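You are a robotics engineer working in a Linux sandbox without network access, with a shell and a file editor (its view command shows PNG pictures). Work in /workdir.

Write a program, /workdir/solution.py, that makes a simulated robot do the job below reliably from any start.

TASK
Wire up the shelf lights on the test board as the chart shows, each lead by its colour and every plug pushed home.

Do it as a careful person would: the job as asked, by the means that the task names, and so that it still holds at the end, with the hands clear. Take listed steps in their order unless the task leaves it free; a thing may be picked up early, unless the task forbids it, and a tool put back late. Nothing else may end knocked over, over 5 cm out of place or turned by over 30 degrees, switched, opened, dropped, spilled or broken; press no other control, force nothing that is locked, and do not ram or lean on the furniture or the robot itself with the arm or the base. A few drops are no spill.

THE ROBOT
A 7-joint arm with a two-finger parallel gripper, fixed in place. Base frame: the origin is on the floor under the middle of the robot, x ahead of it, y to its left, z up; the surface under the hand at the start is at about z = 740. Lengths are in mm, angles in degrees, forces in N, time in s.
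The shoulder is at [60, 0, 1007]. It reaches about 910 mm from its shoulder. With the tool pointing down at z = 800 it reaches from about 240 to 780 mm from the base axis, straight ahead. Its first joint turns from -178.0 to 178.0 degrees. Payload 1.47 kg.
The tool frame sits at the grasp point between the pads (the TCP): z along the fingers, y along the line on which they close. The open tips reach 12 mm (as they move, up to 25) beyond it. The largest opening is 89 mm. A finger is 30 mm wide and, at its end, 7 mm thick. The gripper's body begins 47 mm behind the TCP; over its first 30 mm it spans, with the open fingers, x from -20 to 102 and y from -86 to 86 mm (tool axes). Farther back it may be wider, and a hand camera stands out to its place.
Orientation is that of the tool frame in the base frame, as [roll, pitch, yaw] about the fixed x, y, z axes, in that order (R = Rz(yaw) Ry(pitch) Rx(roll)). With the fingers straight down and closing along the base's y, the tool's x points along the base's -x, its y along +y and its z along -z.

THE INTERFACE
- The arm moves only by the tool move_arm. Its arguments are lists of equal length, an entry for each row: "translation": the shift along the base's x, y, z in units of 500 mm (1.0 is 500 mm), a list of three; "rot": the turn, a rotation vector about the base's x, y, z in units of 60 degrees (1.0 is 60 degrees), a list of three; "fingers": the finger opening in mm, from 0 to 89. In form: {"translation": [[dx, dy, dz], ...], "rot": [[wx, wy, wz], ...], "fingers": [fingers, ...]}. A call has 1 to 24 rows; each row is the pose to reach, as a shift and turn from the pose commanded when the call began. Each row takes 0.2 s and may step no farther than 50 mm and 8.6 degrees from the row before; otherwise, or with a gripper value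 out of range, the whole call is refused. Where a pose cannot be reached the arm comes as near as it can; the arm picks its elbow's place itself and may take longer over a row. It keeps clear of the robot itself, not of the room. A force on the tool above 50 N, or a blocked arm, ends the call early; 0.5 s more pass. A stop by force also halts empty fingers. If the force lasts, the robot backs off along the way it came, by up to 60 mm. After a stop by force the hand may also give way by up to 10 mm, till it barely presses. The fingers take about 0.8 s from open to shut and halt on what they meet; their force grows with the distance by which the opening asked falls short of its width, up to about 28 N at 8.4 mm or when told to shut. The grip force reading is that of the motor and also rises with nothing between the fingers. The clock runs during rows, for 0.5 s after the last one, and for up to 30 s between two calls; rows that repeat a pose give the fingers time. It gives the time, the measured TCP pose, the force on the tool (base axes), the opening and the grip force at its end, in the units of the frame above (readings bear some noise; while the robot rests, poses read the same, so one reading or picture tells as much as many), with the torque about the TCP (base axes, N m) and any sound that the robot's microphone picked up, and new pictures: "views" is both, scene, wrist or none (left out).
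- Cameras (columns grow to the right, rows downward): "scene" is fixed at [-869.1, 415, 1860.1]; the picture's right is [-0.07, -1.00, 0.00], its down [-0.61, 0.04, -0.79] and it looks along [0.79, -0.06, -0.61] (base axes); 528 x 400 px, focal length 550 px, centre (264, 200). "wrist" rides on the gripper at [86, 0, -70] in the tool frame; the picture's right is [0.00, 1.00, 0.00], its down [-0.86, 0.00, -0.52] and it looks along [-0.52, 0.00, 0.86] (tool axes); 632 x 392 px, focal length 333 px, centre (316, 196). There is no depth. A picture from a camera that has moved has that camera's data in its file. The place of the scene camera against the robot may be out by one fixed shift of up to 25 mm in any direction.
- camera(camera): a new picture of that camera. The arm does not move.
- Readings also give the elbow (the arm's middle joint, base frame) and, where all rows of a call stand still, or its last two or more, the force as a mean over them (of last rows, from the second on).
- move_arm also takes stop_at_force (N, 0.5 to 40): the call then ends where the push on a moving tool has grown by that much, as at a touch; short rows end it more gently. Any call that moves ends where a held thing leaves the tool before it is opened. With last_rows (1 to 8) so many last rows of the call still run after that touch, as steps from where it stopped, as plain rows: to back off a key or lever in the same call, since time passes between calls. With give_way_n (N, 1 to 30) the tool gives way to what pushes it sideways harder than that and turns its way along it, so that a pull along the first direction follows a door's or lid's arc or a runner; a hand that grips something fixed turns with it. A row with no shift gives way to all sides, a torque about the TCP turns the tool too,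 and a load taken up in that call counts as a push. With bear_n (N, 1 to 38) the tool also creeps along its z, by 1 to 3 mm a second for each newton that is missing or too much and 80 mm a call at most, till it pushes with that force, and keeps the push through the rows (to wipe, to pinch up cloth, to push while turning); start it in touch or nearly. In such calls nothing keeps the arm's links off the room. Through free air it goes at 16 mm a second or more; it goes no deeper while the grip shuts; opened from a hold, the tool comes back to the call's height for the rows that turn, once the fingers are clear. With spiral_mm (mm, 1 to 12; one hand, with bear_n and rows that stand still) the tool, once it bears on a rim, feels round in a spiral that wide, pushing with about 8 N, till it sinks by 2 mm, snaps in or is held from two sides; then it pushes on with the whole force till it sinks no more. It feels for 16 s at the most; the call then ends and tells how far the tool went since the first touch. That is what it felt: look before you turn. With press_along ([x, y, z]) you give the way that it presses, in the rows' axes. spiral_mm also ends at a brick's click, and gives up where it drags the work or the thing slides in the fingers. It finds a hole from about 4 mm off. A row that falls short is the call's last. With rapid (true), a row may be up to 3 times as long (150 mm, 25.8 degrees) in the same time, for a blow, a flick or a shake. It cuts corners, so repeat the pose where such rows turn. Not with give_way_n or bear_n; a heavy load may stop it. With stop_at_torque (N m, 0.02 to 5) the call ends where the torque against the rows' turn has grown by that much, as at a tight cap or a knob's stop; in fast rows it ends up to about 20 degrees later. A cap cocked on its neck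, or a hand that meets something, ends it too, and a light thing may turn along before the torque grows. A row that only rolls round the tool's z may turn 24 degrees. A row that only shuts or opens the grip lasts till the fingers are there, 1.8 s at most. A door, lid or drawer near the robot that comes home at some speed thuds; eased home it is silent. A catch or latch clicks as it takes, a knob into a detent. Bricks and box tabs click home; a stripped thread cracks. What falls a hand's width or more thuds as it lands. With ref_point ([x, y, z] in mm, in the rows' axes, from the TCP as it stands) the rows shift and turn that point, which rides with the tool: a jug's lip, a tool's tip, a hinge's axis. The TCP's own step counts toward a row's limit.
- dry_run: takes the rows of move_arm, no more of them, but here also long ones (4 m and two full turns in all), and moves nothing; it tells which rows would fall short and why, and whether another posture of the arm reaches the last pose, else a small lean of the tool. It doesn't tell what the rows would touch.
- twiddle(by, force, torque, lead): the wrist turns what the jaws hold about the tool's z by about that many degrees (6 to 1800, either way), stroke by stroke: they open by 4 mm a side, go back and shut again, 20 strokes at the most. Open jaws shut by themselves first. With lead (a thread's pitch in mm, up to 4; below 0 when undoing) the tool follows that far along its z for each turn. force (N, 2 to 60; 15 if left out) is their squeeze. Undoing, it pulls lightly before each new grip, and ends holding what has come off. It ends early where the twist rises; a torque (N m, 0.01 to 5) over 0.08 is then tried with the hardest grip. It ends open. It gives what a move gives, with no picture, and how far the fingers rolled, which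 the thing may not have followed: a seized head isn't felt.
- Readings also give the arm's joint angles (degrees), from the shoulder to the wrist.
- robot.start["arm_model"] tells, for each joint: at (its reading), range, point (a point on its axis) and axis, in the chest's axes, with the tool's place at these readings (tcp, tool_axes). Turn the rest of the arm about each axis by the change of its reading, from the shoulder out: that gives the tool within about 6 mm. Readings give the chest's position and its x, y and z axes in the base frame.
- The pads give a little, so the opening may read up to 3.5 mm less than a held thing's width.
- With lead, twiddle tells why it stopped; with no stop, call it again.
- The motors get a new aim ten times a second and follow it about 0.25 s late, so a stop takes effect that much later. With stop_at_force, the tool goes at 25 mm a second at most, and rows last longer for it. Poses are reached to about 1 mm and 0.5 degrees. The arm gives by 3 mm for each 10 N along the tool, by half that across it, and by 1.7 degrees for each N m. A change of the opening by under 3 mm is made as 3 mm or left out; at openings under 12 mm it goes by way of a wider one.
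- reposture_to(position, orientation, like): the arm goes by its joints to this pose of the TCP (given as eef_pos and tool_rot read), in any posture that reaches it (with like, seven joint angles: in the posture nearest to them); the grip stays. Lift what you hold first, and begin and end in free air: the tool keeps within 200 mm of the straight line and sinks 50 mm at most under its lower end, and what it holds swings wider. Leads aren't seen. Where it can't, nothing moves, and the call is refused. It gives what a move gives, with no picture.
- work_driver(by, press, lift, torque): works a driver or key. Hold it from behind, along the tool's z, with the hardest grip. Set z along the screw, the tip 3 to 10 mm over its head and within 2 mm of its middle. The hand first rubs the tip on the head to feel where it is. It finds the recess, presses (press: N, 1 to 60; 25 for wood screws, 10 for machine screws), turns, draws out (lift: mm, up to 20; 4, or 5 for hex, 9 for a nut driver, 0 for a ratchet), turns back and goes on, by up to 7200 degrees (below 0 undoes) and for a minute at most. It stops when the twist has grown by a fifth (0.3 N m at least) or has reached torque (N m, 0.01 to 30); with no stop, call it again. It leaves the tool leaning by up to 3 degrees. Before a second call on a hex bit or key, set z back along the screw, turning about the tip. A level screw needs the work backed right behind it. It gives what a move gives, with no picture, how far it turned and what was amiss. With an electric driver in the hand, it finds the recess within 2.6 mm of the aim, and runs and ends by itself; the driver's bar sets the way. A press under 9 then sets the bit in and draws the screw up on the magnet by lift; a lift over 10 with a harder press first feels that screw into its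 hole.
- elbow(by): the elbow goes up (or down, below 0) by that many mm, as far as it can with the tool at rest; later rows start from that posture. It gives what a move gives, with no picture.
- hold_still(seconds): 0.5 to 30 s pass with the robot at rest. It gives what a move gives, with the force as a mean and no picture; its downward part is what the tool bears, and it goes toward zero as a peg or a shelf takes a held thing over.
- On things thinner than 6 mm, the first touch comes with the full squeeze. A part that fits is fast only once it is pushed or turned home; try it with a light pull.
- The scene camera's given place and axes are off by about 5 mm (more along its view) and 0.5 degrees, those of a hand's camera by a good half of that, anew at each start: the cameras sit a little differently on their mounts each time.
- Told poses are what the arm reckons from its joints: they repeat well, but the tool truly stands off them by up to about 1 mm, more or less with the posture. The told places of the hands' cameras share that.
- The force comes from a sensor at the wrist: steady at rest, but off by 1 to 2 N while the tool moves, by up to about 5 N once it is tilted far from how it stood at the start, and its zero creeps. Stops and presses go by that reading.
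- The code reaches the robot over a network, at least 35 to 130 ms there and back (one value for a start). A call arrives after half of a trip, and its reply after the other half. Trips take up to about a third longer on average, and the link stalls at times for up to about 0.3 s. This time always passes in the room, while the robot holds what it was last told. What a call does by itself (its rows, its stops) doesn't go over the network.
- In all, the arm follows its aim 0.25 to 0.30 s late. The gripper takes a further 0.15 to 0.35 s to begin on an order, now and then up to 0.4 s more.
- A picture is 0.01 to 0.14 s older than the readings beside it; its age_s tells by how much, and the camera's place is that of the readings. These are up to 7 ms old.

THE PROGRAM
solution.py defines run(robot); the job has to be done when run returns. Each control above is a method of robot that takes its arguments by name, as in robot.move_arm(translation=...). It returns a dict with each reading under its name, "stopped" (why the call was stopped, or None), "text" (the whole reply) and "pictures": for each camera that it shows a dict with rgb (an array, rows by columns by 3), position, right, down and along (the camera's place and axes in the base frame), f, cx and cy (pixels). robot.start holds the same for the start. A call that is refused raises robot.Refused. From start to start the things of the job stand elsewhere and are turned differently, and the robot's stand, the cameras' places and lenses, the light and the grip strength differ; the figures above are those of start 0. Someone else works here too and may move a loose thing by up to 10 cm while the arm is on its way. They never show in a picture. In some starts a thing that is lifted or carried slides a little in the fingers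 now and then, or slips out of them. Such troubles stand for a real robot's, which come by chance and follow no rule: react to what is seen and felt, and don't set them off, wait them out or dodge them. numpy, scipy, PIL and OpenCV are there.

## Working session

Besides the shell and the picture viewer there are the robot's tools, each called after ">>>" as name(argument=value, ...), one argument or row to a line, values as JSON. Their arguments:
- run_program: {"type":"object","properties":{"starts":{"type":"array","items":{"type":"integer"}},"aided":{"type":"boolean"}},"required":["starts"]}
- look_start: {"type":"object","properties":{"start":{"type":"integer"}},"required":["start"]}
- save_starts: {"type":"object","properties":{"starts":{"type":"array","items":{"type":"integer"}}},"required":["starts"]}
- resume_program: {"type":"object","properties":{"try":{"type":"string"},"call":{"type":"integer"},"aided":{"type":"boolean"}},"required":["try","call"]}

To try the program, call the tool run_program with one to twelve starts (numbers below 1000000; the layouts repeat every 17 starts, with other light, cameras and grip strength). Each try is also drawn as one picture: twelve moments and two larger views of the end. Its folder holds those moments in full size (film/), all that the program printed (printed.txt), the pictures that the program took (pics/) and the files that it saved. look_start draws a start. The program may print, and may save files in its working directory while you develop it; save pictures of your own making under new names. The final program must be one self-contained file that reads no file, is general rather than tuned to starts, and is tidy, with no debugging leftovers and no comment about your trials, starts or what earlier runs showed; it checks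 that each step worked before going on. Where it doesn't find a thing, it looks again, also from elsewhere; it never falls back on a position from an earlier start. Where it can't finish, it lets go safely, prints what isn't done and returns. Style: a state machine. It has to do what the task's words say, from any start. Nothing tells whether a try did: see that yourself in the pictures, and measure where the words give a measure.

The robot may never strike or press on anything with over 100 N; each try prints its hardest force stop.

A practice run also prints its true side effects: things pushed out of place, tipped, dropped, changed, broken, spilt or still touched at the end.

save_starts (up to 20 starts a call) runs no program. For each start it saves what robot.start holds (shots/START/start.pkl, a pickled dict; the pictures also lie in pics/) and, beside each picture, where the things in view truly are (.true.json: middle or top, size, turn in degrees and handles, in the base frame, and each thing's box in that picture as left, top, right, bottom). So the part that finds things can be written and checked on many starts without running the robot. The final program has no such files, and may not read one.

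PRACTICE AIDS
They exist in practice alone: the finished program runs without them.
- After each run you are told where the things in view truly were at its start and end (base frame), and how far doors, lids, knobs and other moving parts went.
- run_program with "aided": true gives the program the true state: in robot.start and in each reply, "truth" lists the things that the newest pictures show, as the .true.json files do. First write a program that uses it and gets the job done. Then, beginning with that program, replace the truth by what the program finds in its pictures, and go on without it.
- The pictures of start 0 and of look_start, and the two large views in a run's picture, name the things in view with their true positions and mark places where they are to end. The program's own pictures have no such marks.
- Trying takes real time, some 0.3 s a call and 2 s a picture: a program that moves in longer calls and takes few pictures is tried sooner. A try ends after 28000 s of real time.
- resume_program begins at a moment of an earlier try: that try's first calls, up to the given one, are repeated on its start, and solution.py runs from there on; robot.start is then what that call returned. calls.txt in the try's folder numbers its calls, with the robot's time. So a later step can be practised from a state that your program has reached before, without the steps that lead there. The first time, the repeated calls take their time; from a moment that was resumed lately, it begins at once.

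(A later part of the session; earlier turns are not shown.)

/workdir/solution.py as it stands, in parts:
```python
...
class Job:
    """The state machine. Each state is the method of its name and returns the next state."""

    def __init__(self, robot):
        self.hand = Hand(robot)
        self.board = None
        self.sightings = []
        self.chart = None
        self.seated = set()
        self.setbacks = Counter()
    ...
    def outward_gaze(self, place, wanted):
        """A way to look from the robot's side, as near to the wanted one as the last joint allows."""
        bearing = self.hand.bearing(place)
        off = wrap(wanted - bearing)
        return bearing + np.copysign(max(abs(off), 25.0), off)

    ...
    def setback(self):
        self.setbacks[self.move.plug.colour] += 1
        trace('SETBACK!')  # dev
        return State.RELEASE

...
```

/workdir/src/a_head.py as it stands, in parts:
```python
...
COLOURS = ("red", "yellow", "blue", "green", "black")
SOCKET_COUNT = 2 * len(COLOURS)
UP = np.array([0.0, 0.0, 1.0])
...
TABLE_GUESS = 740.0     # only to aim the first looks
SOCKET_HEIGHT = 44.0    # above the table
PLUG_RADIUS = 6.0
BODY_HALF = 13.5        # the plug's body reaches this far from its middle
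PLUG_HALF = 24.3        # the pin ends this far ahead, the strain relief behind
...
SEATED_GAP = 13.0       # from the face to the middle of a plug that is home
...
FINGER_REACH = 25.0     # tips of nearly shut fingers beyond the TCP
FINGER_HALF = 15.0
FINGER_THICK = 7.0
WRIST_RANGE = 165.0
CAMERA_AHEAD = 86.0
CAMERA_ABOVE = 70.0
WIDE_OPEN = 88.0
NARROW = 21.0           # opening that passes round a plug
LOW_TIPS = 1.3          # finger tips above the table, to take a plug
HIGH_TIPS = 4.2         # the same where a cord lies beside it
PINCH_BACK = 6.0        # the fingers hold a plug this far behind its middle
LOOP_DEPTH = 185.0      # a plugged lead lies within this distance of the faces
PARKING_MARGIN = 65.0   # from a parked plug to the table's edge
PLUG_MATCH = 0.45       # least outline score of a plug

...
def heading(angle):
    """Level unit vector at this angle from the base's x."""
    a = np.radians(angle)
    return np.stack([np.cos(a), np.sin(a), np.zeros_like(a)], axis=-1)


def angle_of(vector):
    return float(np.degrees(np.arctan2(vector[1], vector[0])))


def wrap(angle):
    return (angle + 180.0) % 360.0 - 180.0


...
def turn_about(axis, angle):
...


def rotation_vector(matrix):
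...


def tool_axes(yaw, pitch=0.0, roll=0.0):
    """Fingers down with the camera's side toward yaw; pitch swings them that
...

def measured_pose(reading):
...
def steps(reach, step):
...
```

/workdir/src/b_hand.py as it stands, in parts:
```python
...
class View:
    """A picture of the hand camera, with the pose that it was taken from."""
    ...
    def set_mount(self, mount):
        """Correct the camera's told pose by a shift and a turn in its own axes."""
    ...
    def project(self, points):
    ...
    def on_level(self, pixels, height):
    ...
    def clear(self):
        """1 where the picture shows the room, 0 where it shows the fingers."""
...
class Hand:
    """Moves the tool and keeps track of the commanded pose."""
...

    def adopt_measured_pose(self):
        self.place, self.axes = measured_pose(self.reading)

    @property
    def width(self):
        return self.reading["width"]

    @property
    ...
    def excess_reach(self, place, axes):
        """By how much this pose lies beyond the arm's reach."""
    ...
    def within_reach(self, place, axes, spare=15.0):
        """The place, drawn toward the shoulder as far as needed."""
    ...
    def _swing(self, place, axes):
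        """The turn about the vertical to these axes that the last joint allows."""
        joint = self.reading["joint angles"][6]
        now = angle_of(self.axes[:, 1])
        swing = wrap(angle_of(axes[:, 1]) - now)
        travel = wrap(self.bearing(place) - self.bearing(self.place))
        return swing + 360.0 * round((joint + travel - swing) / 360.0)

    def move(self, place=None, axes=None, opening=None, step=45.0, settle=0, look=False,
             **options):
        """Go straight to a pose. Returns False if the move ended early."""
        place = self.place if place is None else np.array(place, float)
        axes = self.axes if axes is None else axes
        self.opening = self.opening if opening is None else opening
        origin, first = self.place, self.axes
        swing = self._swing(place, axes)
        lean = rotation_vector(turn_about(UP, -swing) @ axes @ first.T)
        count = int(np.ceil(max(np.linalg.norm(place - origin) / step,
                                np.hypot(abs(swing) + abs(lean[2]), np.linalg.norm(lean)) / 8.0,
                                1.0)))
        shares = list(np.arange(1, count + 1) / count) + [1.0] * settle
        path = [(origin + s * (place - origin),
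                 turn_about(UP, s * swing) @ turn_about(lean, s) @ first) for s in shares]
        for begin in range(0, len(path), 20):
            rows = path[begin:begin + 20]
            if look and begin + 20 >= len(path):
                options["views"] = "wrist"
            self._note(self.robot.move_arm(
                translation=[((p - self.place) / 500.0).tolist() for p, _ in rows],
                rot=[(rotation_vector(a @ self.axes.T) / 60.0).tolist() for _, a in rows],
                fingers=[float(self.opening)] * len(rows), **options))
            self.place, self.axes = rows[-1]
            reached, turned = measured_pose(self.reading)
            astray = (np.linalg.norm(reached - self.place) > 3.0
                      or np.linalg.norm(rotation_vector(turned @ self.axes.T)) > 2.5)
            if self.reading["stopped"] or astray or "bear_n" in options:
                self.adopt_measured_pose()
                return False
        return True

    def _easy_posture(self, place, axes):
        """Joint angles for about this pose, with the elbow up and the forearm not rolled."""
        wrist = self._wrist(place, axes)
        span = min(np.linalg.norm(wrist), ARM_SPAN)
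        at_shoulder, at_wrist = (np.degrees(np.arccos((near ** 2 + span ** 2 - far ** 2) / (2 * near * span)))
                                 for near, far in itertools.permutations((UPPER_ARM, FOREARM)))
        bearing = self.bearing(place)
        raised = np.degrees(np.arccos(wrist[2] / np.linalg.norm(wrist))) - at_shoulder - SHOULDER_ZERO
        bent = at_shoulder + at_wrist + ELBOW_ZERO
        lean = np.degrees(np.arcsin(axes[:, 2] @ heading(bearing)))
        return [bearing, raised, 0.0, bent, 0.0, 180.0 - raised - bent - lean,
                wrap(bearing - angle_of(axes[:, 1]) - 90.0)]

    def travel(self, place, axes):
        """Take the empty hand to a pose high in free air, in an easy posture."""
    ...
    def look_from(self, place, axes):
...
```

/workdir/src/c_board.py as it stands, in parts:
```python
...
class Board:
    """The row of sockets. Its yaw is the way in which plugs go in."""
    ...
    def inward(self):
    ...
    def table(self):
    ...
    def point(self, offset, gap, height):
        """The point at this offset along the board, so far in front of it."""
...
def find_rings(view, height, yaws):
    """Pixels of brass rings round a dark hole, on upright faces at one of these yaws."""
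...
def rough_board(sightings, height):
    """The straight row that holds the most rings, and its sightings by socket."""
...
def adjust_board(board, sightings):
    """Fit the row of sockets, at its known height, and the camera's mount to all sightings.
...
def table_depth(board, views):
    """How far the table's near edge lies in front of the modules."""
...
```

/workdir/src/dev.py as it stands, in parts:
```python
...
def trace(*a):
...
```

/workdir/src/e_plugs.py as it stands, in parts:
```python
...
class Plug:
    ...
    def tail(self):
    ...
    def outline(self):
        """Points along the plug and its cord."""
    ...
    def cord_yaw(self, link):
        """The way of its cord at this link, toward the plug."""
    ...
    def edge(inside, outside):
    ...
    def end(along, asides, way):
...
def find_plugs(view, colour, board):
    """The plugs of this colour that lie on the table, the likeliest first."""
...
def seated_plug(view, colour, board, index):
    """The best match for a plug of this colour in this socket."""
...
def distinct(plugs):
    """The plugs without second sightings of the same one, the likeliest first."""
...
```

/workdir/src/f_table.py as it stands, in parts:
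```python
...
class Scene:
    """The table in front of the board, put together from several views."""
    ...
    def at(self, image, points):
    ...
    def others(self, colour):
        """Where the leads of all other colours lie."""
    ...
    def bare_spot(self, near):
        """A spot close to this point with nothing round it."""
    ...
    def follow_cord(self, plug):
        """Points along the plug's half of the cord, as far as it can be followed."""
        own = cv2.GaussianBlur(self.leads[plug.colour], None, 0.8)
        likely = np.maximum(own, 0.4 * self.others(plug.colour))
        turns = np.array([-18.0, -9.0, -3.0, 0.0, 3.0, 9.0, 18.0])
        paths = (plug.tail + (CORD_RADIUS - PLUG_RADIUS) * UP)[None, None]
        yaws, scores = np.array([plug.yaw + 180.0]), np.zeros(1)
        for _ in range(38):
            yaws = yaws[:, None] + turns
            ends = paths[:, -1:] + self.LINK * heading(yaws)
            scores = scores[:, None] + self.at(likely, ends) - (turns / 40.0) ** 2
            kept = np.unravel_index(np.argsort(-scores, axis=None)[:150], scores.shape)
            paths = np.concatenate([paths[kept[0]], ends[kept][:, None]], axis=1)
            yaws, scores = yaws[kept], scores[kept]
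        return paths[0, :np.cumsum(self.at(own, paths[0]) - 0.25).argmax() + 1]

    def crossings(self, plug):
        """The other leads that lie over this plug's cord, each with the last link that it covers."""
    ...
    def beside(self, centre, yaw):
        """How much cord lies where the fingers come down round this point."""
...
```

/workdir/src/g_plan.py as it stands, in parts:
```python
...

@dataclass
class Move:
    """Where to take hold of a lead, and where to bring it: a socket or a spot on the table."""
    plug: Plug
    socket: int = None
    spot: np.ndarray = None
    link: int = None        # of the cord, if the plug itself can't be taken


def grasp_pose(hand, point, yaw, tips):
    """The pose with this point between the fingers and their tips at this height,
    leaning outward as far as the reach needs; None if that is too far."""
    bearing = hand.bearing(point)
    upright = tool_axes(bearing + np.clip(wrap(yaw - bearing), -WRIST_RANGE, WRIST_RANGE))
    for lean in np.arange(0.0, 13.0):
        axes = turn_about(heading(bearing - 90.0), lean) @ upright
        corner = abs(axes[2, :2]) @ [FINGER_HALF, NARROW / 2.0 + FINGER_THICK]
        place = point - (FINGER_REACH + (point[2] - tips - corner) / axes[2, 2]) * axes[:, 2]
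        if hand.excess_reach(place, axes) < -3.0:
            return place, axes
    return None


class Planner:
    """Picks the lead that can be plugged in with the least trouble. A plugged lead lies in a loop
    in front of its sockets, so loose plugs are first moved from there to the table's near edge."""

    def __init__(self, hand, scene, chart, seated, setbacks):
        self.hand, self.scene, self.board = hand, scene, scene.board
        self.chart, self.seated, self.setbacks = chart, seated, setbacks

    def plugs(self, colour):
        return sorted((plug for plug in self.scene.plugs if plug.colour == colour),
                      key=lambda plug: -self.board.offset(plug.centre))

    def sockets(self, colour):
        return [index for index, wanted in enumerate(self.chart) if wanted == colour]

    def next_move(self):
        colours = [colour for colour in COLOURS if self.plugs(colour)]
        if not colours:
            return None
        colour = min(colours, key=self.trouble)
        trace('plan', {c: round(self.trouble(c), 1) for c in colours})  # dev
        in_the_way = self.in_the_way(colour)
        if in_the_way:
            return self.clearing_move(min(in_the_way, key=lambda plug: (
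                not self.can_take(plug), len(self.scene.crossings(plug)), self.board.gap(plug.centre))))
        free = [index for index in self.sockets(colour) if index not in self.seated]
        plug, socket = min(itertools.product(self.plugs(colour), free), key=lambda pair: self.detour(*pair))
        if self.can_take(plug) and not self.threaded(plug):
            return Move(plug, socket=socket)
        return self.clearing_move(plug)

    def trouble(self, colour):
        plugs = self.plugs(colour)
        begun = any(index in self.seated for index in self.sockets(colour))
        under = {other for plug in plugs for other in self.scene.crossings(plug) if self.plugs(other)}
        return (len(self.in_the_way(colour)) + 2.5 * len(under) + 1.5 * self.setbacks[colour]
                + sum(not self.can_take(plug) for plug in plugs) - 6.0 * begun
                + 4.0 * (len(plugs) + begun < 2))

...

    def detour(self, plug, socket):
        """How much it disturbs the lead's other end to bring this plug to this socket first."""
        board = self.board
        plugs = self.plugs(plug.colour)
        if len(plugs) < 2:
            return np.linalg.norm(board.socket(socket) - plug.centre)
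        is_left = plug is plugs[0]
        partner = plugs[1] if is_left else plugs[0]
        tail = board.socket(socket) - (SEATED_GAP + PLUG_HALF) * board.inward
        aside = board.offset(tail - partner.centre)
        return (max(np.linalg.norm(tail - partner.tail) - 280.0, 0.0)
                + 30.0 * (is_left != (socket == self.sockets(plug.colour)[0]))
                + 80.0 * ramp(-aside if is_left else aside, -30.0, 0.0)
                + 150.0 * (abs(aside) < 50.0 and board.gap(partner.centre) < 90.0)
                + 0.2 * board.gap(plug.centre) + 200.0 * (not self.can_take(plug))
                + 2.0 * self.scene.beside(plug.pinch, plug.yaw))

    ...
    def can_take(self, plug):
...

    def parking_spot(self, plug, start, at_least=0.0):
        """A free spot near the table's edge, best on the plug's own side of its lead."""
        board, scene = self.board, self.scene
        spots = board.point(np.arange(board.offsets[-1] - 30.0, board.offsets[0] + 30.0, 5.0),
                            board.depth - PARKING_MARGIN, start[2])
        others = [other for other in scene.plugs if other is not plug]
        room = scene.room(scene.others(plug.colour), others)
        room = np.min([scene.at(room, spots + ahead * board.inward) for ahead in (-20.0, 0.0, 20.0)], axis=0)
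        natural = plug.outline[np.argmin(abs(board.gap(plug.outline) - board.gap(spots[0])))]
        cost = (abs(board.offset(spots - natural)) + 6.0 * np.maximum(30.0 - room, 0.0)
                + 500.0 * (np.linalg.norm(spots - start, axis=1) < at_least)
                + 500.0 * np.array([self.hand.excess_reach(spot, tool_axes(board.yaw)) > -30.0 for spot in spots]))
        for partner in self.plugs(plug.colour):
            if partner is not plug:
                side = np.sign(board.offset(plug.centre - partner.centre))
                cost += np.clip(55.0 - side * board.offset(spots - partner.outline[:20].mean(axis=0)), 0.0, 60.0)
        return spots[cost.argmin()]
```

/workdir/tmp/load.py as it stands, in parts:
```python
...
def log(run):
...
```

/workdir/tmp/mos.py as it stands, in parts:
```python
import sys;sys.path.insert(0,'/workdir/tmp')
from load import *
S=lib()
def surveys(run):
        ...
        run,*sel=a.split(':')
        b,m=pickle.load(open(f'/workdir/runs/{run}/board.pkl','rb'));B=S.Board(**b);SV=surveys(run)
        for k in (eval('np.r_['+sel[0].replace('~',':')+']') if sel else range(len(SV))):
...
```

```bash
cd /workdir
python - <<'E'
s=open('src/b_hand.py').read()
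s=s.replace('''    def adopt_measured_pose(self):
        self.place, self.axes = measured_pose(self.reading)
''','''    def adopt_measured_pose(self):
        self.place, self.axes = self.measured

    @property
    def measured(self):
        return measured_pose(self.reading)
''')
s=s.replace('''            reached, turned = measured_pose(self.reading)
            astray = (np.linalg.norm(reached - self.place) > 3.0
                      or np.linalg.norm(rotation_vector(turned @ self.axes.T)) > 2.5)
            if self.reading["stopped"] or astray or "bear_n" in options:
''','''            if self.reading["stopped"] or "bear_n" in options:
''')
s=s.replace('''    def _easy_posture''','''    def aim(self, place, axes, **options):
        """Go to a pose, then make up for what the arm falls short of it. False if it met something."""
        if not self.move(place, axes, settle=1, **options):
            return False
        for _ in range(2):
            error = place - self.measured[0]
            if 0.5 < np.linalg.norm(error) < 4.0 and not self.move(self.place + error, settle=1, **options):
                return False
        return True

    def _easy_posture''')
s=s.replace('''        swing = self._swing(place, axes)
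        if abs(swing) < 60.0:
            self.move(place, axes, WIDE_OPEN, settle=1)
            if np.abs(np.subtract(like, self.reading["joint angles"])).max() < 20.0:
                return
''','''        if abs(self._swing(place, axes)) < 60.0:
            self.move(place, axes, WIDE_OPEN, settle=1)
            if np.abs(np.subtract(like, self.reading["joint angles"])).max() < 20.0:
                return
        elif self.opening < WIDE_OPEN:
            self.move(opening=WIDE_OPEN)
''')
open('src/b_hand.py','w').write(s)

s=open('src/f_table.py').read()
s=s.replace('''"""Points along the plug's half of the cord, as far as it can be followed."""
        own = cv2.GaussianBlur(self.leads[plug.colour], None, 0.8)
        likely = np.maximum(own, 0.4 * self.others(plug.colour))''','''"""Points along the plug's half of the cord, as far as it can be followed."""
        own = cv2.GaussianBlur(self.leads[plug.colour], None, 0.8)
        near_others = cv2.dilate(self.others(plug.colour), np.ones((5, 5), np.uint8))
        likely = np.maximum(own, 0.4 * near_others)''').replace("for _ in range(38):","for _ in range(46):")
s=s.replace("np.cumsum(self.at(own, paths[0]) - 0.25)","np.cumsum(self.at(np.maximum(own, 0.2 * near_others), paths[0]) - 0.25)")
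open('src/f_table.py','w').write(s)

s=open('src/g_plan.py').read()
a=s.index('class Planner');b=s.index('    def plugs(')
s=s[:a]+'''class Planner:
    """Picks the lead that can be plugged in with the least trouble. A plugged lead lies in a loop
    in front of its sockets, so loose plugs are first moved from there to the table's near edge."""

    def __init__(self, hand, board, chart):
        self.hand, self.board, self.chart = hand, board, chart
        self.scene = None
        self.seated = set()         # sockets whose plug has clicked
        self.lodged = set()         # sockets that may hold a plug which is not home
        self.setbacks = Counter()   # by colour
        self.layers = set()         # pairs of an upper and a lower lead

    def update(self, scene):
        self.scene = scene
        for plug in scene.plugs:
            for upper in scene.crossings(plug):
                self.layers = self.layers - {(plug.colour, upper)} | {(upper, plug.colour)}

'''+s[b:]
a=s.index('    def trouble');b=s.index('    def detour')
s=s[:a]+'''    def begun(self, colour):
        return any(index in self.seated for index in self.sockets(colour))

    def trouble(self, colour):
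        plugs = self.plugs(colour)
        above = [upper for upper, lower in self.layers if lower == colour and self.plugs(upper)]
        return (len(self.in_the_way(colour)) + 3.5 * len(above) + 1.5 * self.setbacks[colour]
                + sum(not self.can_take(plug) for plug in plugs) - 12.0 * self.begun(colour)
                + 4.0 * (len(plugs) + self.begun(colour) < 2))

    def in_the_way(self, colour):
        """The other leads' loose plugs that lie where this lead will be drawn along or end up."""
        board = self.board
        left, right = board.offsets[self.sockets(colour)]
        middle = (left + right) / 2.0
        corners = [board.point([left + 30.0, left + 30.0, middle + 45.0, middle - 45.0, right - 30.0, right - 30.0],
                               [0.0, 110.0, LOOP_DEPTH, LOOP_DEPTH, 110.0, 0.0], board.table)]
        if not self.begun(colour):
            corners += [plug.outline for plug in self.plugs(colour)]
        swept = Delaunay(np.vstack(corners)[:, :2])
        return [plug for plug in self.scene.plugs
                if plug.colour != colour and board.gap(plug.centre) < LOOP_DEPTH + PLUG_HALF
                and self.setbacks[plug.colour] < 5 and not self.begun(plug.colour)
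                and np.any((swept.find_simplex(plug.outline[:, :2]) >= 0) & (board.gap(plug.outline) < LOOP_DEPTH))]

'''+s[b:]
s=s.replace('''        return (max(np.linalg.norm(tail - partner.tail) - 280.0, 0.0)
''','''        spare = 290.0 - np.linalg.norm(tail - partner.tail)
        return (max(-spare, 0.4 * spare * (board.gap(partner.centre) > LOOP_DEPTH))
''')
a=s.index('    def parking_spot')
s=s[:a]+'''    def parking_spot(self, plug, start, at_least=0.0):
        """A free spot near the table's edge, in its lead's own lane: a plug that is
        taken across another loose lead may wind its cord round it."""
        board, scene = self.board, self.scene
        offsets = np.arange(board.offsets[-1] - 40.0, board.offsets[0] + 40.0, 5.0)
        row = board.depth - PARKING_MARGIN
        spots = board.point(offsets, row, start[2])
        room = scene.room(scene.others(plug.colour), [other for other in scene.plugs if other is not plug])
        room = np.min([scene.at(room, spots + ahead * board.inward) for ahead in (-20.0, 0.0, 20.0)], axis=0)

        def lane(end):
            nearest = np.argmax(board.gap(end.outline) > min(row - 25.0, board.gap(end.outline).max() - 1.0))
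            return board.offset(end.outline[nearest])

        own = self.plugs(plug.colour)
        middle = np.mean([lane(end) for end in own])
        wanted = middle + (32.0 if plug is own[0] else -32.0) * (len(own) - 1)
        anchor = middle
        for partner in own:
            if partner is not plug and board.gap(partner.centre) > LOOP_DEPTH + 15.0:
                anchor = board.offset(partner.centre)
                wanted = anchor + 2.0 * (wanted - middle)
        fences = np.array([lane(other) for other in scene.plugs
                           if other.colour != plug.colour and board.gap(other.outline).max() > LOOP_DEPTH])
        beyond = np.any((fences - anchor) * (offsets[:, None] - fences) > 0.0, axis=1)
        far = np.array([self.hand.excess_reach(spot, tool_axes(board.yaw)) > -20.0 for spot in spots])
        cost = (abs(offsets - wanted) + 6.0 * np.maximum(28.0 - room, 0.0) + 200.0 * beyond
                + 500.0 * (far | (np.linalg.norm(spots - start, axis=1) < at_least)))
        return spots[cost.argmin()]


'''
open('src/g_plan.py','w').write(s)
E
cat > src/h_job.py <<'E'
# --------------------------------------------------------------------------
# The job
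# --------------------------------------------------------------------------

class State(Enum):
    FIND_BOARD = auto()
    FIND_SOCKETS = auto()
    FEEL_TABLE = auto()
    READ_CHART = auto()
    SURVEY = auto()
    APPROACH = auto()
    GRIP_PLUG = auto()
    GRIP_CORD = auto()
    UNPLUG = auto()
    PARK = auto()
    CARRY = auto()
    INSERT = auto()
    SHOVE = auto()
    RELEASE = auto()
    FINISH = auto()
    END = auto()


class Job:
    """The state machine. Each state is the method of its name and returns the next state."""

    def __init__(self, robot):
        self.hand = Hand(robot)
        self.visits = Counter()
        self.board = None
        self.sightings = []     # of each socket's ring
        self.planner = None
        self.move = None
        self.held = None        # the held plug or cord, in the tool's axes
        self.idle_force = None

    def run(self):
        state = State.FIND_BOARD
        while state is not State.END:
            trace(state.name)  # dev
            self.visits[state] += 1
            state = getattr(self, state.name.lower())()

    # ---- Looking at the board ----

    def outward_gaze(self, place, wanted):
        """A way to look from the robot's side, as near to the wanted one as the last joint allows."""
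        bearing = self.hand.bearing(place)
        off = wrap(wanted - bearing)
        return bearing + np.copysign(max(abs(off), 25.0), off)

    def look_at_sockets(self, offset, skew=None):
        hand, board = self.hand, self.board
        again = self.visits[State.FIND_SOCKETS] - 1
        camera = board.point(offset, 135.0 + 15.0 * again, board.height + 170.0 - 10.0 * again)
        if skew is None:
            gaze = self.outward_gaze(camera + CAMERA_AHEAD * board.inward, board.yaw)
        else:
            gaze = hand.bearing(camera) + skew
        view = hand.look_from(camera + CAMERA_AHEAD * heading(gaze) - CAMERA_ABOVE * UP,
                              tool_axes(gaze + 180.0))
        return [(view, pixel) for pixel in find_rings(view, board.height, [board.yaw])]

    def look_down(self, offset, gap=75.0, height=200.0):
        board = self.board
        return self.hand.look_from(board.point(offset, gap, board.table + height), tool_axes(board.yaw))

    def find_board(self):
        """Sweep round until a row of sockets shows."""
        hand = self.hand
        if self.visits[State.FIND_BOARD] > 3:
            return State.FINISH
        radius = (400.0, 470.0, 340.0)[self.visits[State.FIND_BOARD] - 1]
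        height = TABLE_GUESS + SOCKET_HEIGHT
        side = np.sign(hand.reading["joint angles"][6])
        first = hand.bearing(hand.place)
        seen = []
        for bearing in sorted(steps(90.0, 30.0) + first % 30.0, key=lambda bearing: abs(bearing - first)):
            place = hand.shoulder + radius * heading(bearing)
            place[2] = TABLE_GUESS + 290.0
            view = hand.look_from(place, tool_axes(bearing + side * 30.0 + 180.0))
            seen += [(view, pixel) for pixel in find_rings(view, height, bearing + steps(60.0, 30.0))]
            self.board, self.sightings = rough_board(seen, height)
            if len(self.sightings) >= 4:
                return State.FIND_SOCKETS
        return State.FIND_BOARD

    def find_sockets(self):
        """Follow the row to both ends, then look at it from two sides to learn how the camera sits."""
        hand, height = self.hand, self.board.height
        earlier = [sighting for group in self.sightings for sighting in group]
        stations, seen = [], []
        while len(stations) < 8:
            offsets = self.board.offsets
            wanted = [*offsets, *(offsets[1:] + offsets[:-1]) / 2.0]
            if len(offsets) < SOCKET_COUNT:
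                wanted += [offsets[0] + 70.0, offsets[-1] - 70.0]
            wanted = [offset for offset in wanted if all(abs(offset - done) > 105.0 for done in stations)]
            if not wanted:
                break
            stations.append(min(wanted, key=lambda offset: abs(offset - self.board.offset(hand.place))))
            seen += self.look_at_sockets(stations[-1])
            self.board, _ = rough_board(earlier + seen, height)
        side = np.sign(hand.reading["joint angles"][6])
        ahead = np.clip(self.board.offset(hand.shoulder), offsets[-1] + 150.0, offsets[0] - 150.0)
        for way in (side, -side):
            seen += self.look_at_sockets(ahead - way * 70.0, way * 65.0)
        self.board, self.sightings = rough_board(earlier + seen, height)
        if len(self.sightings) == SOCKET_COUNT:
            self.board, hand.mount, error = adjust_board(self.board, self.sightings)
            if error < 0.6:
                return State.FEEL_TABLE
        return State.FIND_SOCKETS if self.visits[State.FIND_SOCKETS] < 3 else State.FINISH

    def feel_table(self):
        """Touch a bare spot of the table: the pictures don't tell heights well enough."""
        hand, board = self.hand, self.board
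        offset = board.middle + 100.0 * (self.visits[State.FEEL_TABLE] - 1)
        view = self.look_down(offset)
        scene = Scene(board, [view])
        heights = []
        for aside in (-50.0, 50.0):
            spot = scene.bare_spot(board.point(offset + aside, 120.0, board.table))
            hand.move(spot + 110.0 * UP, opening=NARROW)
            hand.move(spot + (FINGER_REACH + 14.0) * UP, settle=1)
            if not hand.move(spot + (FINGER_REACH - 14.0) * UP, step=2.0, stop_at_force=4.0):
                heights.append(hand.measured[0][2] - FINGER_REACH)
            hand.move(spot + 110.0 * UP)
        hand.move(spot + 200.0 * UP)
        trace('felt', np.round(heights, 1))  # dev
        if len(heights) < 2 or np.ptp(heights) > 1.2:
            return State.FEEL_TABLE if self.visits[State.FEEL_TABLE] < 3 else State.FINISH
        board.height = np.mean(heights) + SOCKET_HEIGHT
        self.board, hand.mount, _ = adjust_board(board, self.sightings)
        view.set_mount(hand.mount)
        self.board.depth = table_depth(self.board, [view])
        trace(np.round([self.board.yaw, self.board.distance, self.board.height, self.board.middle, self.board.depth], 1), round(_, 2))  # dev
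        _pickle.dump((self.board.__dict__, hand.mount), open('board.pkl', 'wb'))  # dev
        return State.READ_CHART

    def read_chart(self):
        board = self.board
        for aside, gap, height in ((0.0, 70.0, 350.0), (70.0, 90.0, 330.0), (-70.0, 90.0, 330.0),
                                   (0.0, 130.0, 380.0), (150.0, 70.0, 350.0), (-150.0, 70.0, 350.0)):
            place = board.point(board.middle + aside, gap, board.table + height)
            view = self.hand.look_from(place, tool_axes(self.outward_gaze(place, board.yaw) + 180.0, -30.0))
            chart = read_chart(view, board)
            trace(''.join(c[2] for c in chart or ['no?']))  # dev
            if chart:
                self.planner = Planner(self.hand, board, chart)
                return State.SURVEY
        return State.FINISH

    # ---- Looking at the leads ----

    def check_seated(self, views):
        """Make sure that the plugs which have clicked are still home."""
        board, planner = self.board, self.planner

        def is_home(view, index):
            plug = seated_plug(view, planner.chart[index], board, index)
            trace('seated', index, round(plug.score, 2), round(board.gap(plug.centre), 1))  # dev
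            return plug.score > 0.55 and abs(board.gap(plug.centre) - SEATED_GAP) < 3.0

        for index in sorted(planner.seated):
            nearest = min(views, key=lambda view: np.linalg.norm(view.place - board.socket(index)))
            if not (is_home(nearest, index) or any(
                    is_home(self.look_down(board.offsets[index] + aside, 85.0, 160.0), index)
                    for aside in (0.0, 45.0, -45.0))):
                planner.seated.remove(index)
                planner.lodged.add(index)

    def loose_plugs(self, view, colour):
        board, planner = self.board, self.planner
        plugged = [view.on_level(view.project(board.socket(index) - SEATED_GAP * board.inward),
                                 board.table + PLUG_RADIUS)
                   for index in planner.sockets(colour) if index in planner.seated]
        return [plug for plug in find_plugs(view, colour, board)
                if all(np.linalg.norm(plug.centre - spot) > 15.0 for spot in plugged)]

    def survey(self):
        """Look over the whole table and choose the next move."""
        board, planner = self.board, self.planner
        stations = board.middle + np.array([260.0, 0.0, -260.0])
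        if board.offset(self.hand.place) < board.middle:
            stations = stations[::-1]
        scene = Scene(board, [self.look_down(offset) for offset in stations])
        self.check_seated(scene.views)
        if len(planner.seated) == SOCKET_COUNT or self.visits[State.SURVEY] > MOST_MOVES:
            return State.FINISH
        if planner.lodged:
            return State.UNPLUG
        for colour in COLOURS:
            missing = len(set(planner.sockets(colour)) - planner.seated)
            if missing:
                plugs = distinct([plug for view in scene.views for plug in self.loose_plugs(view, colour)])
                for plug in plugs:
                    plug.cord = scene.follow_cord(plug)
                plugs.sort(key=lambda plug: -plug.score - 0.05 * min(len(plug.cord), 5))
                scene.plugs += plugs[:missing]
        planner.update(scene)
        self.move = planner.next_move()
        if self.move is None:
            return State.FINISH
        trace(self.move.plug.colour, self.where(self.move.plug.centre), int(wrap(self.move.plug.yaw - board.yaw)), '>', self.move.socket if self.move.spot is None else self.where(self.move.spot), 'link %d' % self.move.link if self.move.link else '')  # dev
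        return State.APPROACH

    def where(self, point):  # dev
        return '(%d,%d)' % (self.board.offset(point) - self.board.middle, self.board.gap(point))  # dev

    # ---- Taking hold ----

    def setback(self, state=State.RELEASE):
        self.planner.setbacks[self.move.plug.colour] += 1
        trace('SETBACK!')  # dev
        return state

    def hover(self, point, yaw):
        """Bring the open hand high over a point, with the camera's side toward yaw."""
        axes = upright_axes(self.hand, point, yaw)
        above = point - 25.0 * heading(yaw)
        above[2] = self.board.table + 195.0
        self.hand.travel(self.hand.within_reach(above, axes), axes)

    def approach(self):
        """Look at the plug from close by: it may have been moved."""
        hand, plug = self.hand, self.move.plug
        self.hover(plug.centre, plug.yaw)
        hand.move(hand.place - 90.0 * UP, opening=60.0, settle=1, look=True)
        plugs = [other for other in self.loose_plugs(hand.view(), plug.colour)
                 if np.linalg.norm(other.centre - plug.centre) < 10.0 and other.axis @ plug.axis > 0.9]
        if not plugs:
            return self.setback()
        plug.centre, plug.yaw = plugs[0].centre, plugs[0].yaw
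        return State.GRIP_PLUG if self.move.link is None else State.GRIP_CORD

    def lower_fingers(self, point, yaw, tips):
        """Feel the way down round this point, till the tips are at this height above the table.
        Returns the height that they have reached."""
        hand = self.hand
        pose = grasp_pose(hand, point, yaw, self.board.table + tips)
        if pose is None:
            return np.inf
        place, axes = pose
        hand.move(hand.within_reach(place + 72.0 * UP, axes, 0.0), axes, NARROW, settle=2)
        if hand.move(place + 16.0 * UP, stop_at_force=5.0):
            hand.aim(place, axes, step=2.0, stop_at_force=4.0)
        trace('short', round(hand.measured[0][2] - place[2], 1), 'lean', int(np.degrees(np.arccos(min(1, -axes[2, 2]))) + 0.5))  # dev
        return tips + hand.measured[0][2] - place[2]

    def close_on(self, point, axis):
        """Shut the fingers and note how they hold what is there."""
        self.hand.move(opening=0.0, look=True)
        place, axes = self.hand.measured
        self.held = Held(axes.T @ (point - place) * [1.0, 0.0, 1.0],
                         np.degrees(np.arcsin(axes[:, 2] @ axis)))
        trace('w', self.hand.width)  # dev

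    def holds_plug(self):
        return abs(self.hand.width - 2.0 * PLUG_RADIUS - 0.4) < 0.9

    def grip_plug(self):
        hand, plug = self.hand, self.move.plug
        wanted = HIGH_TIPS if self.planner.scene.beside(plug.pinch, plug.yaw) > 4.0 else LOW_TIPS
        tips = self.lower_fingers(plug.pinch, plug.yaw, wanted)
        if tips > HIGH_TIPS + 0.8:
            return self.setback()
        if hand.reading["stopped"]:
            hand.move(hand.place + 0.5 * UP)
        self.close_on(plug.centre, plug.axis)
        if not self.holds_plug():
            return self.setback()
        return State.PARK if self.move.socket is None else State.CARRY

    def grip_cord(self):
        hand, plug, link = self.hand, self.move.plug, self.move.link
        self.planner.setbacks[plug.colour] += 1
        self.hover(plug.cord[link], plug.cord_yaw(link))
        if self.lower_fingers(plug.cord[link], plug.cord_yaw(link), 0.5) > 2.0:
            return State.RELEASE
        self.close_on(plug.cord[link], heading(plug.cord_yaw(link)))
        return State.PARK if 1.0 < hand.width < 9.0 else State.RELEASE

    def unplug(self):
        """Draw out a plug that is not home, to lay it down and take it afresh."""
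        hand, board, planner = self.hand, self.board, self.planner
        index = planner.lodged.pop()
        view = self.look_down(board.offsets[index], 85.0, 160.0)
        plug = seated_plug(view, planner.chart[index], board, index)
        if plug.score < 0.3:
            return State.SURVEY
        self.move = Move(plug, socket=index)
        self.held = Held(np.array([PINCH_BACK + 2.0, 0.0, FINGER_REACH - PLUG_RADIUS]), 0.0)
        gap = max(board.gap(plug.centre), SEATED_GAP)
        hand.move(*self.pose_at_socket(gap, 40.0), opening=NARROW, settle=2)
        if not hand.move(*self.pose_at_socket(gap), stop_at_force=5.0):
            return self.setback()
        hand.move(opening=0.0)
        if hand.width < PLUG_RADIUS:
            return self.setback()
        hand.move(hand.place - 35.0 * board.inward, step=2.0, stop_at_force=40.0)
        plug.cord = plug.tail[None]
        self.move = Move(plug, spot=planner.scene.bare_spot(board.point(board.offsets[index], 110.0, board.table)) + 4.0 * UP)
        return self.setback(State.PARK)

    # ---- Moving a lead ----

    def park(self):
        """Lay the held plug or cord down on its spot, or short of it if the cord gets tight."""
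        hand, move = self.hand, self.move
        axes = tool_axes(self.board.yaw, self.held.pitch) if move.link is None else hand.axes
        place = move.spot - axes @ self.held.centre
        height = max(place[2] + 22.0, hand.place[2])
        start = np.r_[hand.place[:2], height]
        if not (hand.move(start, stop_at_force=TUG) and hand.move(np.r_[place[:2], height], axes, stop_at_force=TUG)):
            hand.move(0.8 * hand.place + 0.2 * start)
            self.planner.setbacks[move.plug.colour] += 1
        hand.move(np.r_[hand.place[:2], place[2] + 0.5], step=3.0, stop_at_force=4.0)
        return State.RELEASE

    def pose_at_socket(self, gap, rise=0.0):
        """The pose that holds the plug's middle this far in front of its socket,
        rolled round the plug as far as the reach needs."""
        hand, board = self.hand, self.board
        socket = board.socket(self.move.socket)
        side = np.sign(wrap(hand.bearing(socket) - board.yaw))
        for roll in np.arange(0.0, 40.0):
            axes = turn_about(board.inward, side * roll) @ tool_axes(board.yaw, self.held.pitch)
            if hand.excess_reach(socket - axes @ self.held.centre, axes) < -5.0:
                break
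        return socket - gap * board.inward + rise * UP - axes @ self.held.centre, axes

    def held_centre(self):
        place, axes = self.hand.measured
        return place + axes @ self.held.centre

    def put_back(self):
        """Lay the held plug down in front of the board, to take it afresh."""
        board = self.board
        near = board.point(board.offset(self.move.plug.centre + self.hand.place) / 2.0, 200.0, board.table)
        self.move = Move(self.move.plug, spot=self.planner.scene.bare_spot(near) + 4.0 * UP)
        return self.setback(State.PARK)

    def carry(self):
        """Take the plug over the other leads to the front of its socket."""
        hand = self.hand
        lifted = hand.within_reach(hand.place + 56.0 * UP, hand.axes, 0.0), hand.axes
        for place, axes in (lifted, self.pose_at_socket(55.0, 18.0)):
            if not hand.move(place, axes, step=25.0, stop_at_force=TUG):
                return self.put_back() if self.holds_plug() else self.setback()
        hand.move(*self.pose_at_socket(50.0), step=20.0, settle=1, look=True)
        return State.INSERT if self.holds_plug() else self.setback()

    # ---- Plugging in ----

    def clicked(self):
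        return any("snap" in sound for sound in self.hand.sounds)

    def push(self, most, least_gap):
        """Push straight in by small steps, giving way sideways, till it clicks or won't go on.
        Ends without force on the plug."""
        hand, board = self.hand, self.board
        profile = []  # dev
        for _ in range(20):
            force = hand.force - self.idle_force
            ahead = -force @ board.inward
            profile.append('%.0f:%d' % (board.gap(self.held_centre()), ahead))  # dev
            if self.clicked() or ahead > most or board.gap(self.held_centre()) < least_gap:
                break
            aside = force + ahead * board.inward
            if not hand.move(hand.place + 1.5 * board.inward + 0.5 * aside / STIFFNESS, settle=2):
                break
        trace(*profile[-4:], np.round(hand.axes.T @ force)[1:], hand.sounds)  # dev
        for _ in range(2):
            hand.move(hand.place + (hand.force - self.idle_force) / STIFFNESS, settle=2)
        if self.clicked():
            self.planner.seated.add(self.move.socket)
        return self.clicked()

    def insert(self):
        """Feel the pin into the hole and push it home."""
        hand, board = self.hand, self.board
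        place, axes = self.pose_at_socket(PLUG_HALF + 4.0)
        hand.aim(place, axes, step=15.0)
        self.idle_force = hand.force
        hand.sounds.clear()
        hand.move(hand.place + 9.0 * board.inward, step=1.0, stop_at_force=6.0)
        first = board.gap(self.held_centre())  # dev
        if not self.clicked():
            hand.move(settle=2, bear_n=10.0, spiral_mm=4.0, press_along=board.inward.tolist())
        mouth = self.held_centre() + hand.axes @ axes.T @ board.inward * board.gap(self.held_centre())
        trace('in %.0f>%.0f' % (first, board.gap(self.held_centre())), np.round(axes.T @ (mouth - board.socket(self.move.socket)), 1)[1:])  # dev
        if not self.holds_plug():
            return self.setback()
        if board.gap(self.held_centre()) > PLUG_HALF - 3.0 and not self.clicked():
            hand.move(*self.pose_at_socket(55.0, 5.0), step=10.0)
            return self.put_back()
        hand.move(mouth + axes @ hand.axes.T @ (hand.place - mouth), axes, settle=2)
        self.entered = board.gap(self.held_centre())
        return State.RELEASE if self.push(24.0, SEATED_GAP - 2.0) else State.SHOVE

    def shove(self):
        """A tight plug slides in the fingers, so push on its body from behind."""
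        hand, board = self.hand, self.board
        hand.move(opening=NARROW - 4.0)
        self.held.centre[0] += BODY_HALF + FINGER_HALF - PINCH_BACK
        hand.move(hand.place - (self.entered + 2.0 - board.gap(self.held_centre())) * board.inward, step=10.0)
        hand.move(opening=0.0)
        trace('SHOVE w', hand.width)  # dev
        if self.push(40.0, SEATED_GAP - 4.0):
            return State.RELEASE
        self.planner.lodged.add(self.move.socket)
        return self.setback()

    def release(self):
        """Let go and draw the hand up, clear of the board."""
        hand, board = self.hand, self.board
        hand.move(opening=NARROW)
        hand.move(hand.place - 3.0 * board.inward - 30.0 * hand.axes[:, 2])
        axes = tool_axes(angle_of(hand.axes[:, 0]))
        above = board.point(board.offset(hand.place), max(board.gap(hand.place), 45.0), board.table + 160.0)
        hand.move(hand.within_reach(above, axes), axes)
        return State.SURVEY

    def finish(self):
        """The hand is open and high above the table by now; tell how far the job got."""
        if self.planner is None:
            print("Not done: could not make out the board and its chart; no lead is plugged in.")
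            return State.END
        for index, colour in enumerate(self.planner.chart):
            if index not in self.planner.seated:
                print(f"Not done: no {colour} plug is home in socket {index + 1} from the left.")
        print(f"{len(self.planner.seated)} of {SOCKET_COUNT} plugs are home.")
        return State.END


def run(robot):
    Job(robot).run()


E
python - <<'E'
s=open('/workdir/src/g_plan.py').read()
s=s.replace('''def grasp_pose(hand, point, yaw, tips):''','''@dataclass
class Held:
    """How a plug or cord sits in the fingers."""
    centre: np.ndarray      # in the tool's axes
    pitch: float            # of the tool, when the plug is level


def upright_axes(hand, point, yaw):
    """Fingers down, as near to this yaw as the last joint allows."""
    bearing = hand.bearing(point)
    return tool_axes(bearing + np.clip(wrap(yaw - bearing), -WRIST_RANGE, WRIST_RANGE))


def grasp_pose(hand, point, yaw, tips):''').replace('''    bearing = hand.bearing(point)
    upright = tool_axes(bearing + np.clip(wrap(yaw - bearing), -WRIST_RANGE, WRIST_RANGE))
    for lean in np.arange(0.0, 13.0):
        axes = turn_about(heading(bearing - 90.0), lean) @ upright
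''','''    for lean in np.arange(0.0, 13.0):
        axes = turn_about(heading(hand.bearing(point) - 90.0), lean) @ upright_axes(hand, point, yaw)
''')
s=s.replace("{c: round(self.trouble(c), 1) for c in colours})","{c: round(self.trouble(c), 1) for c in colours}, [a[2] + '/' + b[2] for a, b in self.layers])")
open('/workdir/src/g_plan.py','w').write(s)
s=open('/workdir/src/a_head.py').read()
s=s.replace("PLUG_MATCH =","TUG = 6.0               # a cord that pulls this hard is caught\nMOST_MOVES = 30\nPLUG_MATCH =").replace("WRIST_RANGE = 165.0\n","WRIST_RANGE = 165.0\nSTIFFNESS = 6.0         # N for each mm that the arm gives across the tool\n")
open('/workdir/src/a_head.py','w').write(s)
E
sed -i "s/t=re.sub(r'short.*/t=re.sub(r'short -?0\\\\.[0-6] lean 0|^w 12\\\\.[0-6]','',t).replace(\"['heard: snap']\",'OK')/" tmp/tr.py; grep -n "re.sub" tmp/tr.py
./build.sh dev; cat > tmp/plan.py <<'E'
# offline: planner's choice on logged surveys; usage plan.py run:k1,k2
import sys;sys.path.insert(0,'/workdir/tmp')
from mos import *
import mos;S=mos.S;S.trace=lambda *a:print(*a,end=' ')
for a in sys.argv[1:]:
    run,sel=a.split(':');b,m=pickle.load(open(f'/workdir/runs/{run}/board.pkl','rb'));B=S.Board(**b);B.depth=294;SV=surveys(run)
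    class R: start=log(run)[0][3]
    J=S.Job(R);J.board=B;J.planner=S.Planner(J.hand,B,['red','yellow','red','yellow','blue','green','blue','green','black','black']);J.check_seated=lambda v:None
    for k in eval('np.r_['+sel.replace('~',':')+']'):
        it=iter(SV[k]);J.look_down=lambda *a:S.View(next(it)[1],m)
        T=[t for n,r in SV[k][:3] for t in r.get('truth',[]) if t['name'].endswith('plug')]
        J.planner.seated={i for i in range(10) if any(np.linalg.norm(B.socket(i)-13*B.inward-t['centre'])<6 for t in T)}
        print(run,k,end=': ');J.survey();print()
E
python tmp/plan.py 008_start10:0,2,7,13 008_start7:0 008_start8:0
```

```text
14:            t=re.sub(r'short -?0\.[0-6] lean 0|^w 12\.[0-6]','',t).replace("['heard: snap']",'OK')
1440 solution.py
008_start10 0: plan {'red': 3.0, 'yellow': 2.0, 'blue': 2.0, 'green': 0.0, 'black': 8.5} ['u/a'] green (-255,140) -32 > 5  
008_start10 2: plan {'red': 3.0, 'yellow': 2.0, 'blue': 2.0, 'black': 6.5} ['u/a'] red (89,118) 15 > (107,229)  
008_start10 7: plan {'red': -12.0, 'blue': 2.0, 'black': 9.0} ['u/a', 'd/a'] red (205,213) 78 > 0  
008_start10 13: plan {'blue': 1.0, 'black': 4.5} ['u/a', 'd/a'] black (-21,120) -11 > (72,229)  
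008_start7 0: plan {'red': 1.0, 'yellow': 3.0, 'blue': 1.0, 'green': 2.0, 'black': 4.0} [] yellow (336,89) -14 > (367,228)  
008_start8 0: plan {'red': 1.0, 'yellow': 2.0, 'blue': 2.0, 'green': 3.0, 'black': 4.0} [] yellow (256,179) 27 > (272,229)  
```

```bash
cd /workdir && wc -l src/*.py && cat build.sh
```

```text
  112 src/a_head.py
  246 src/b_hand.py
  159 src/c_board.py
   47 src/d_chart.py
   26 src/dev.py
  126 src/e_plugs.py
   94 src/f_table.py
  190 src/g_plan.py
  440 src/h_job.py
   66 src/x_collect.py
 1506 total
#!/bin/bash
cd /workdir
if [ "$1" = final ]; then cat src/[a-w]_*.py | grep -v '# dev$' > solution.py; python - <<'P'
s=open('/workdir/solution.py').read().rstrip()+'\n';open('/workdir/solution.py','w').write(s)
P
else cat src/[a-w]_*.py src/dev.py > solution.py; fi
python -m py_compile solution.py && wc -l solution.py
```

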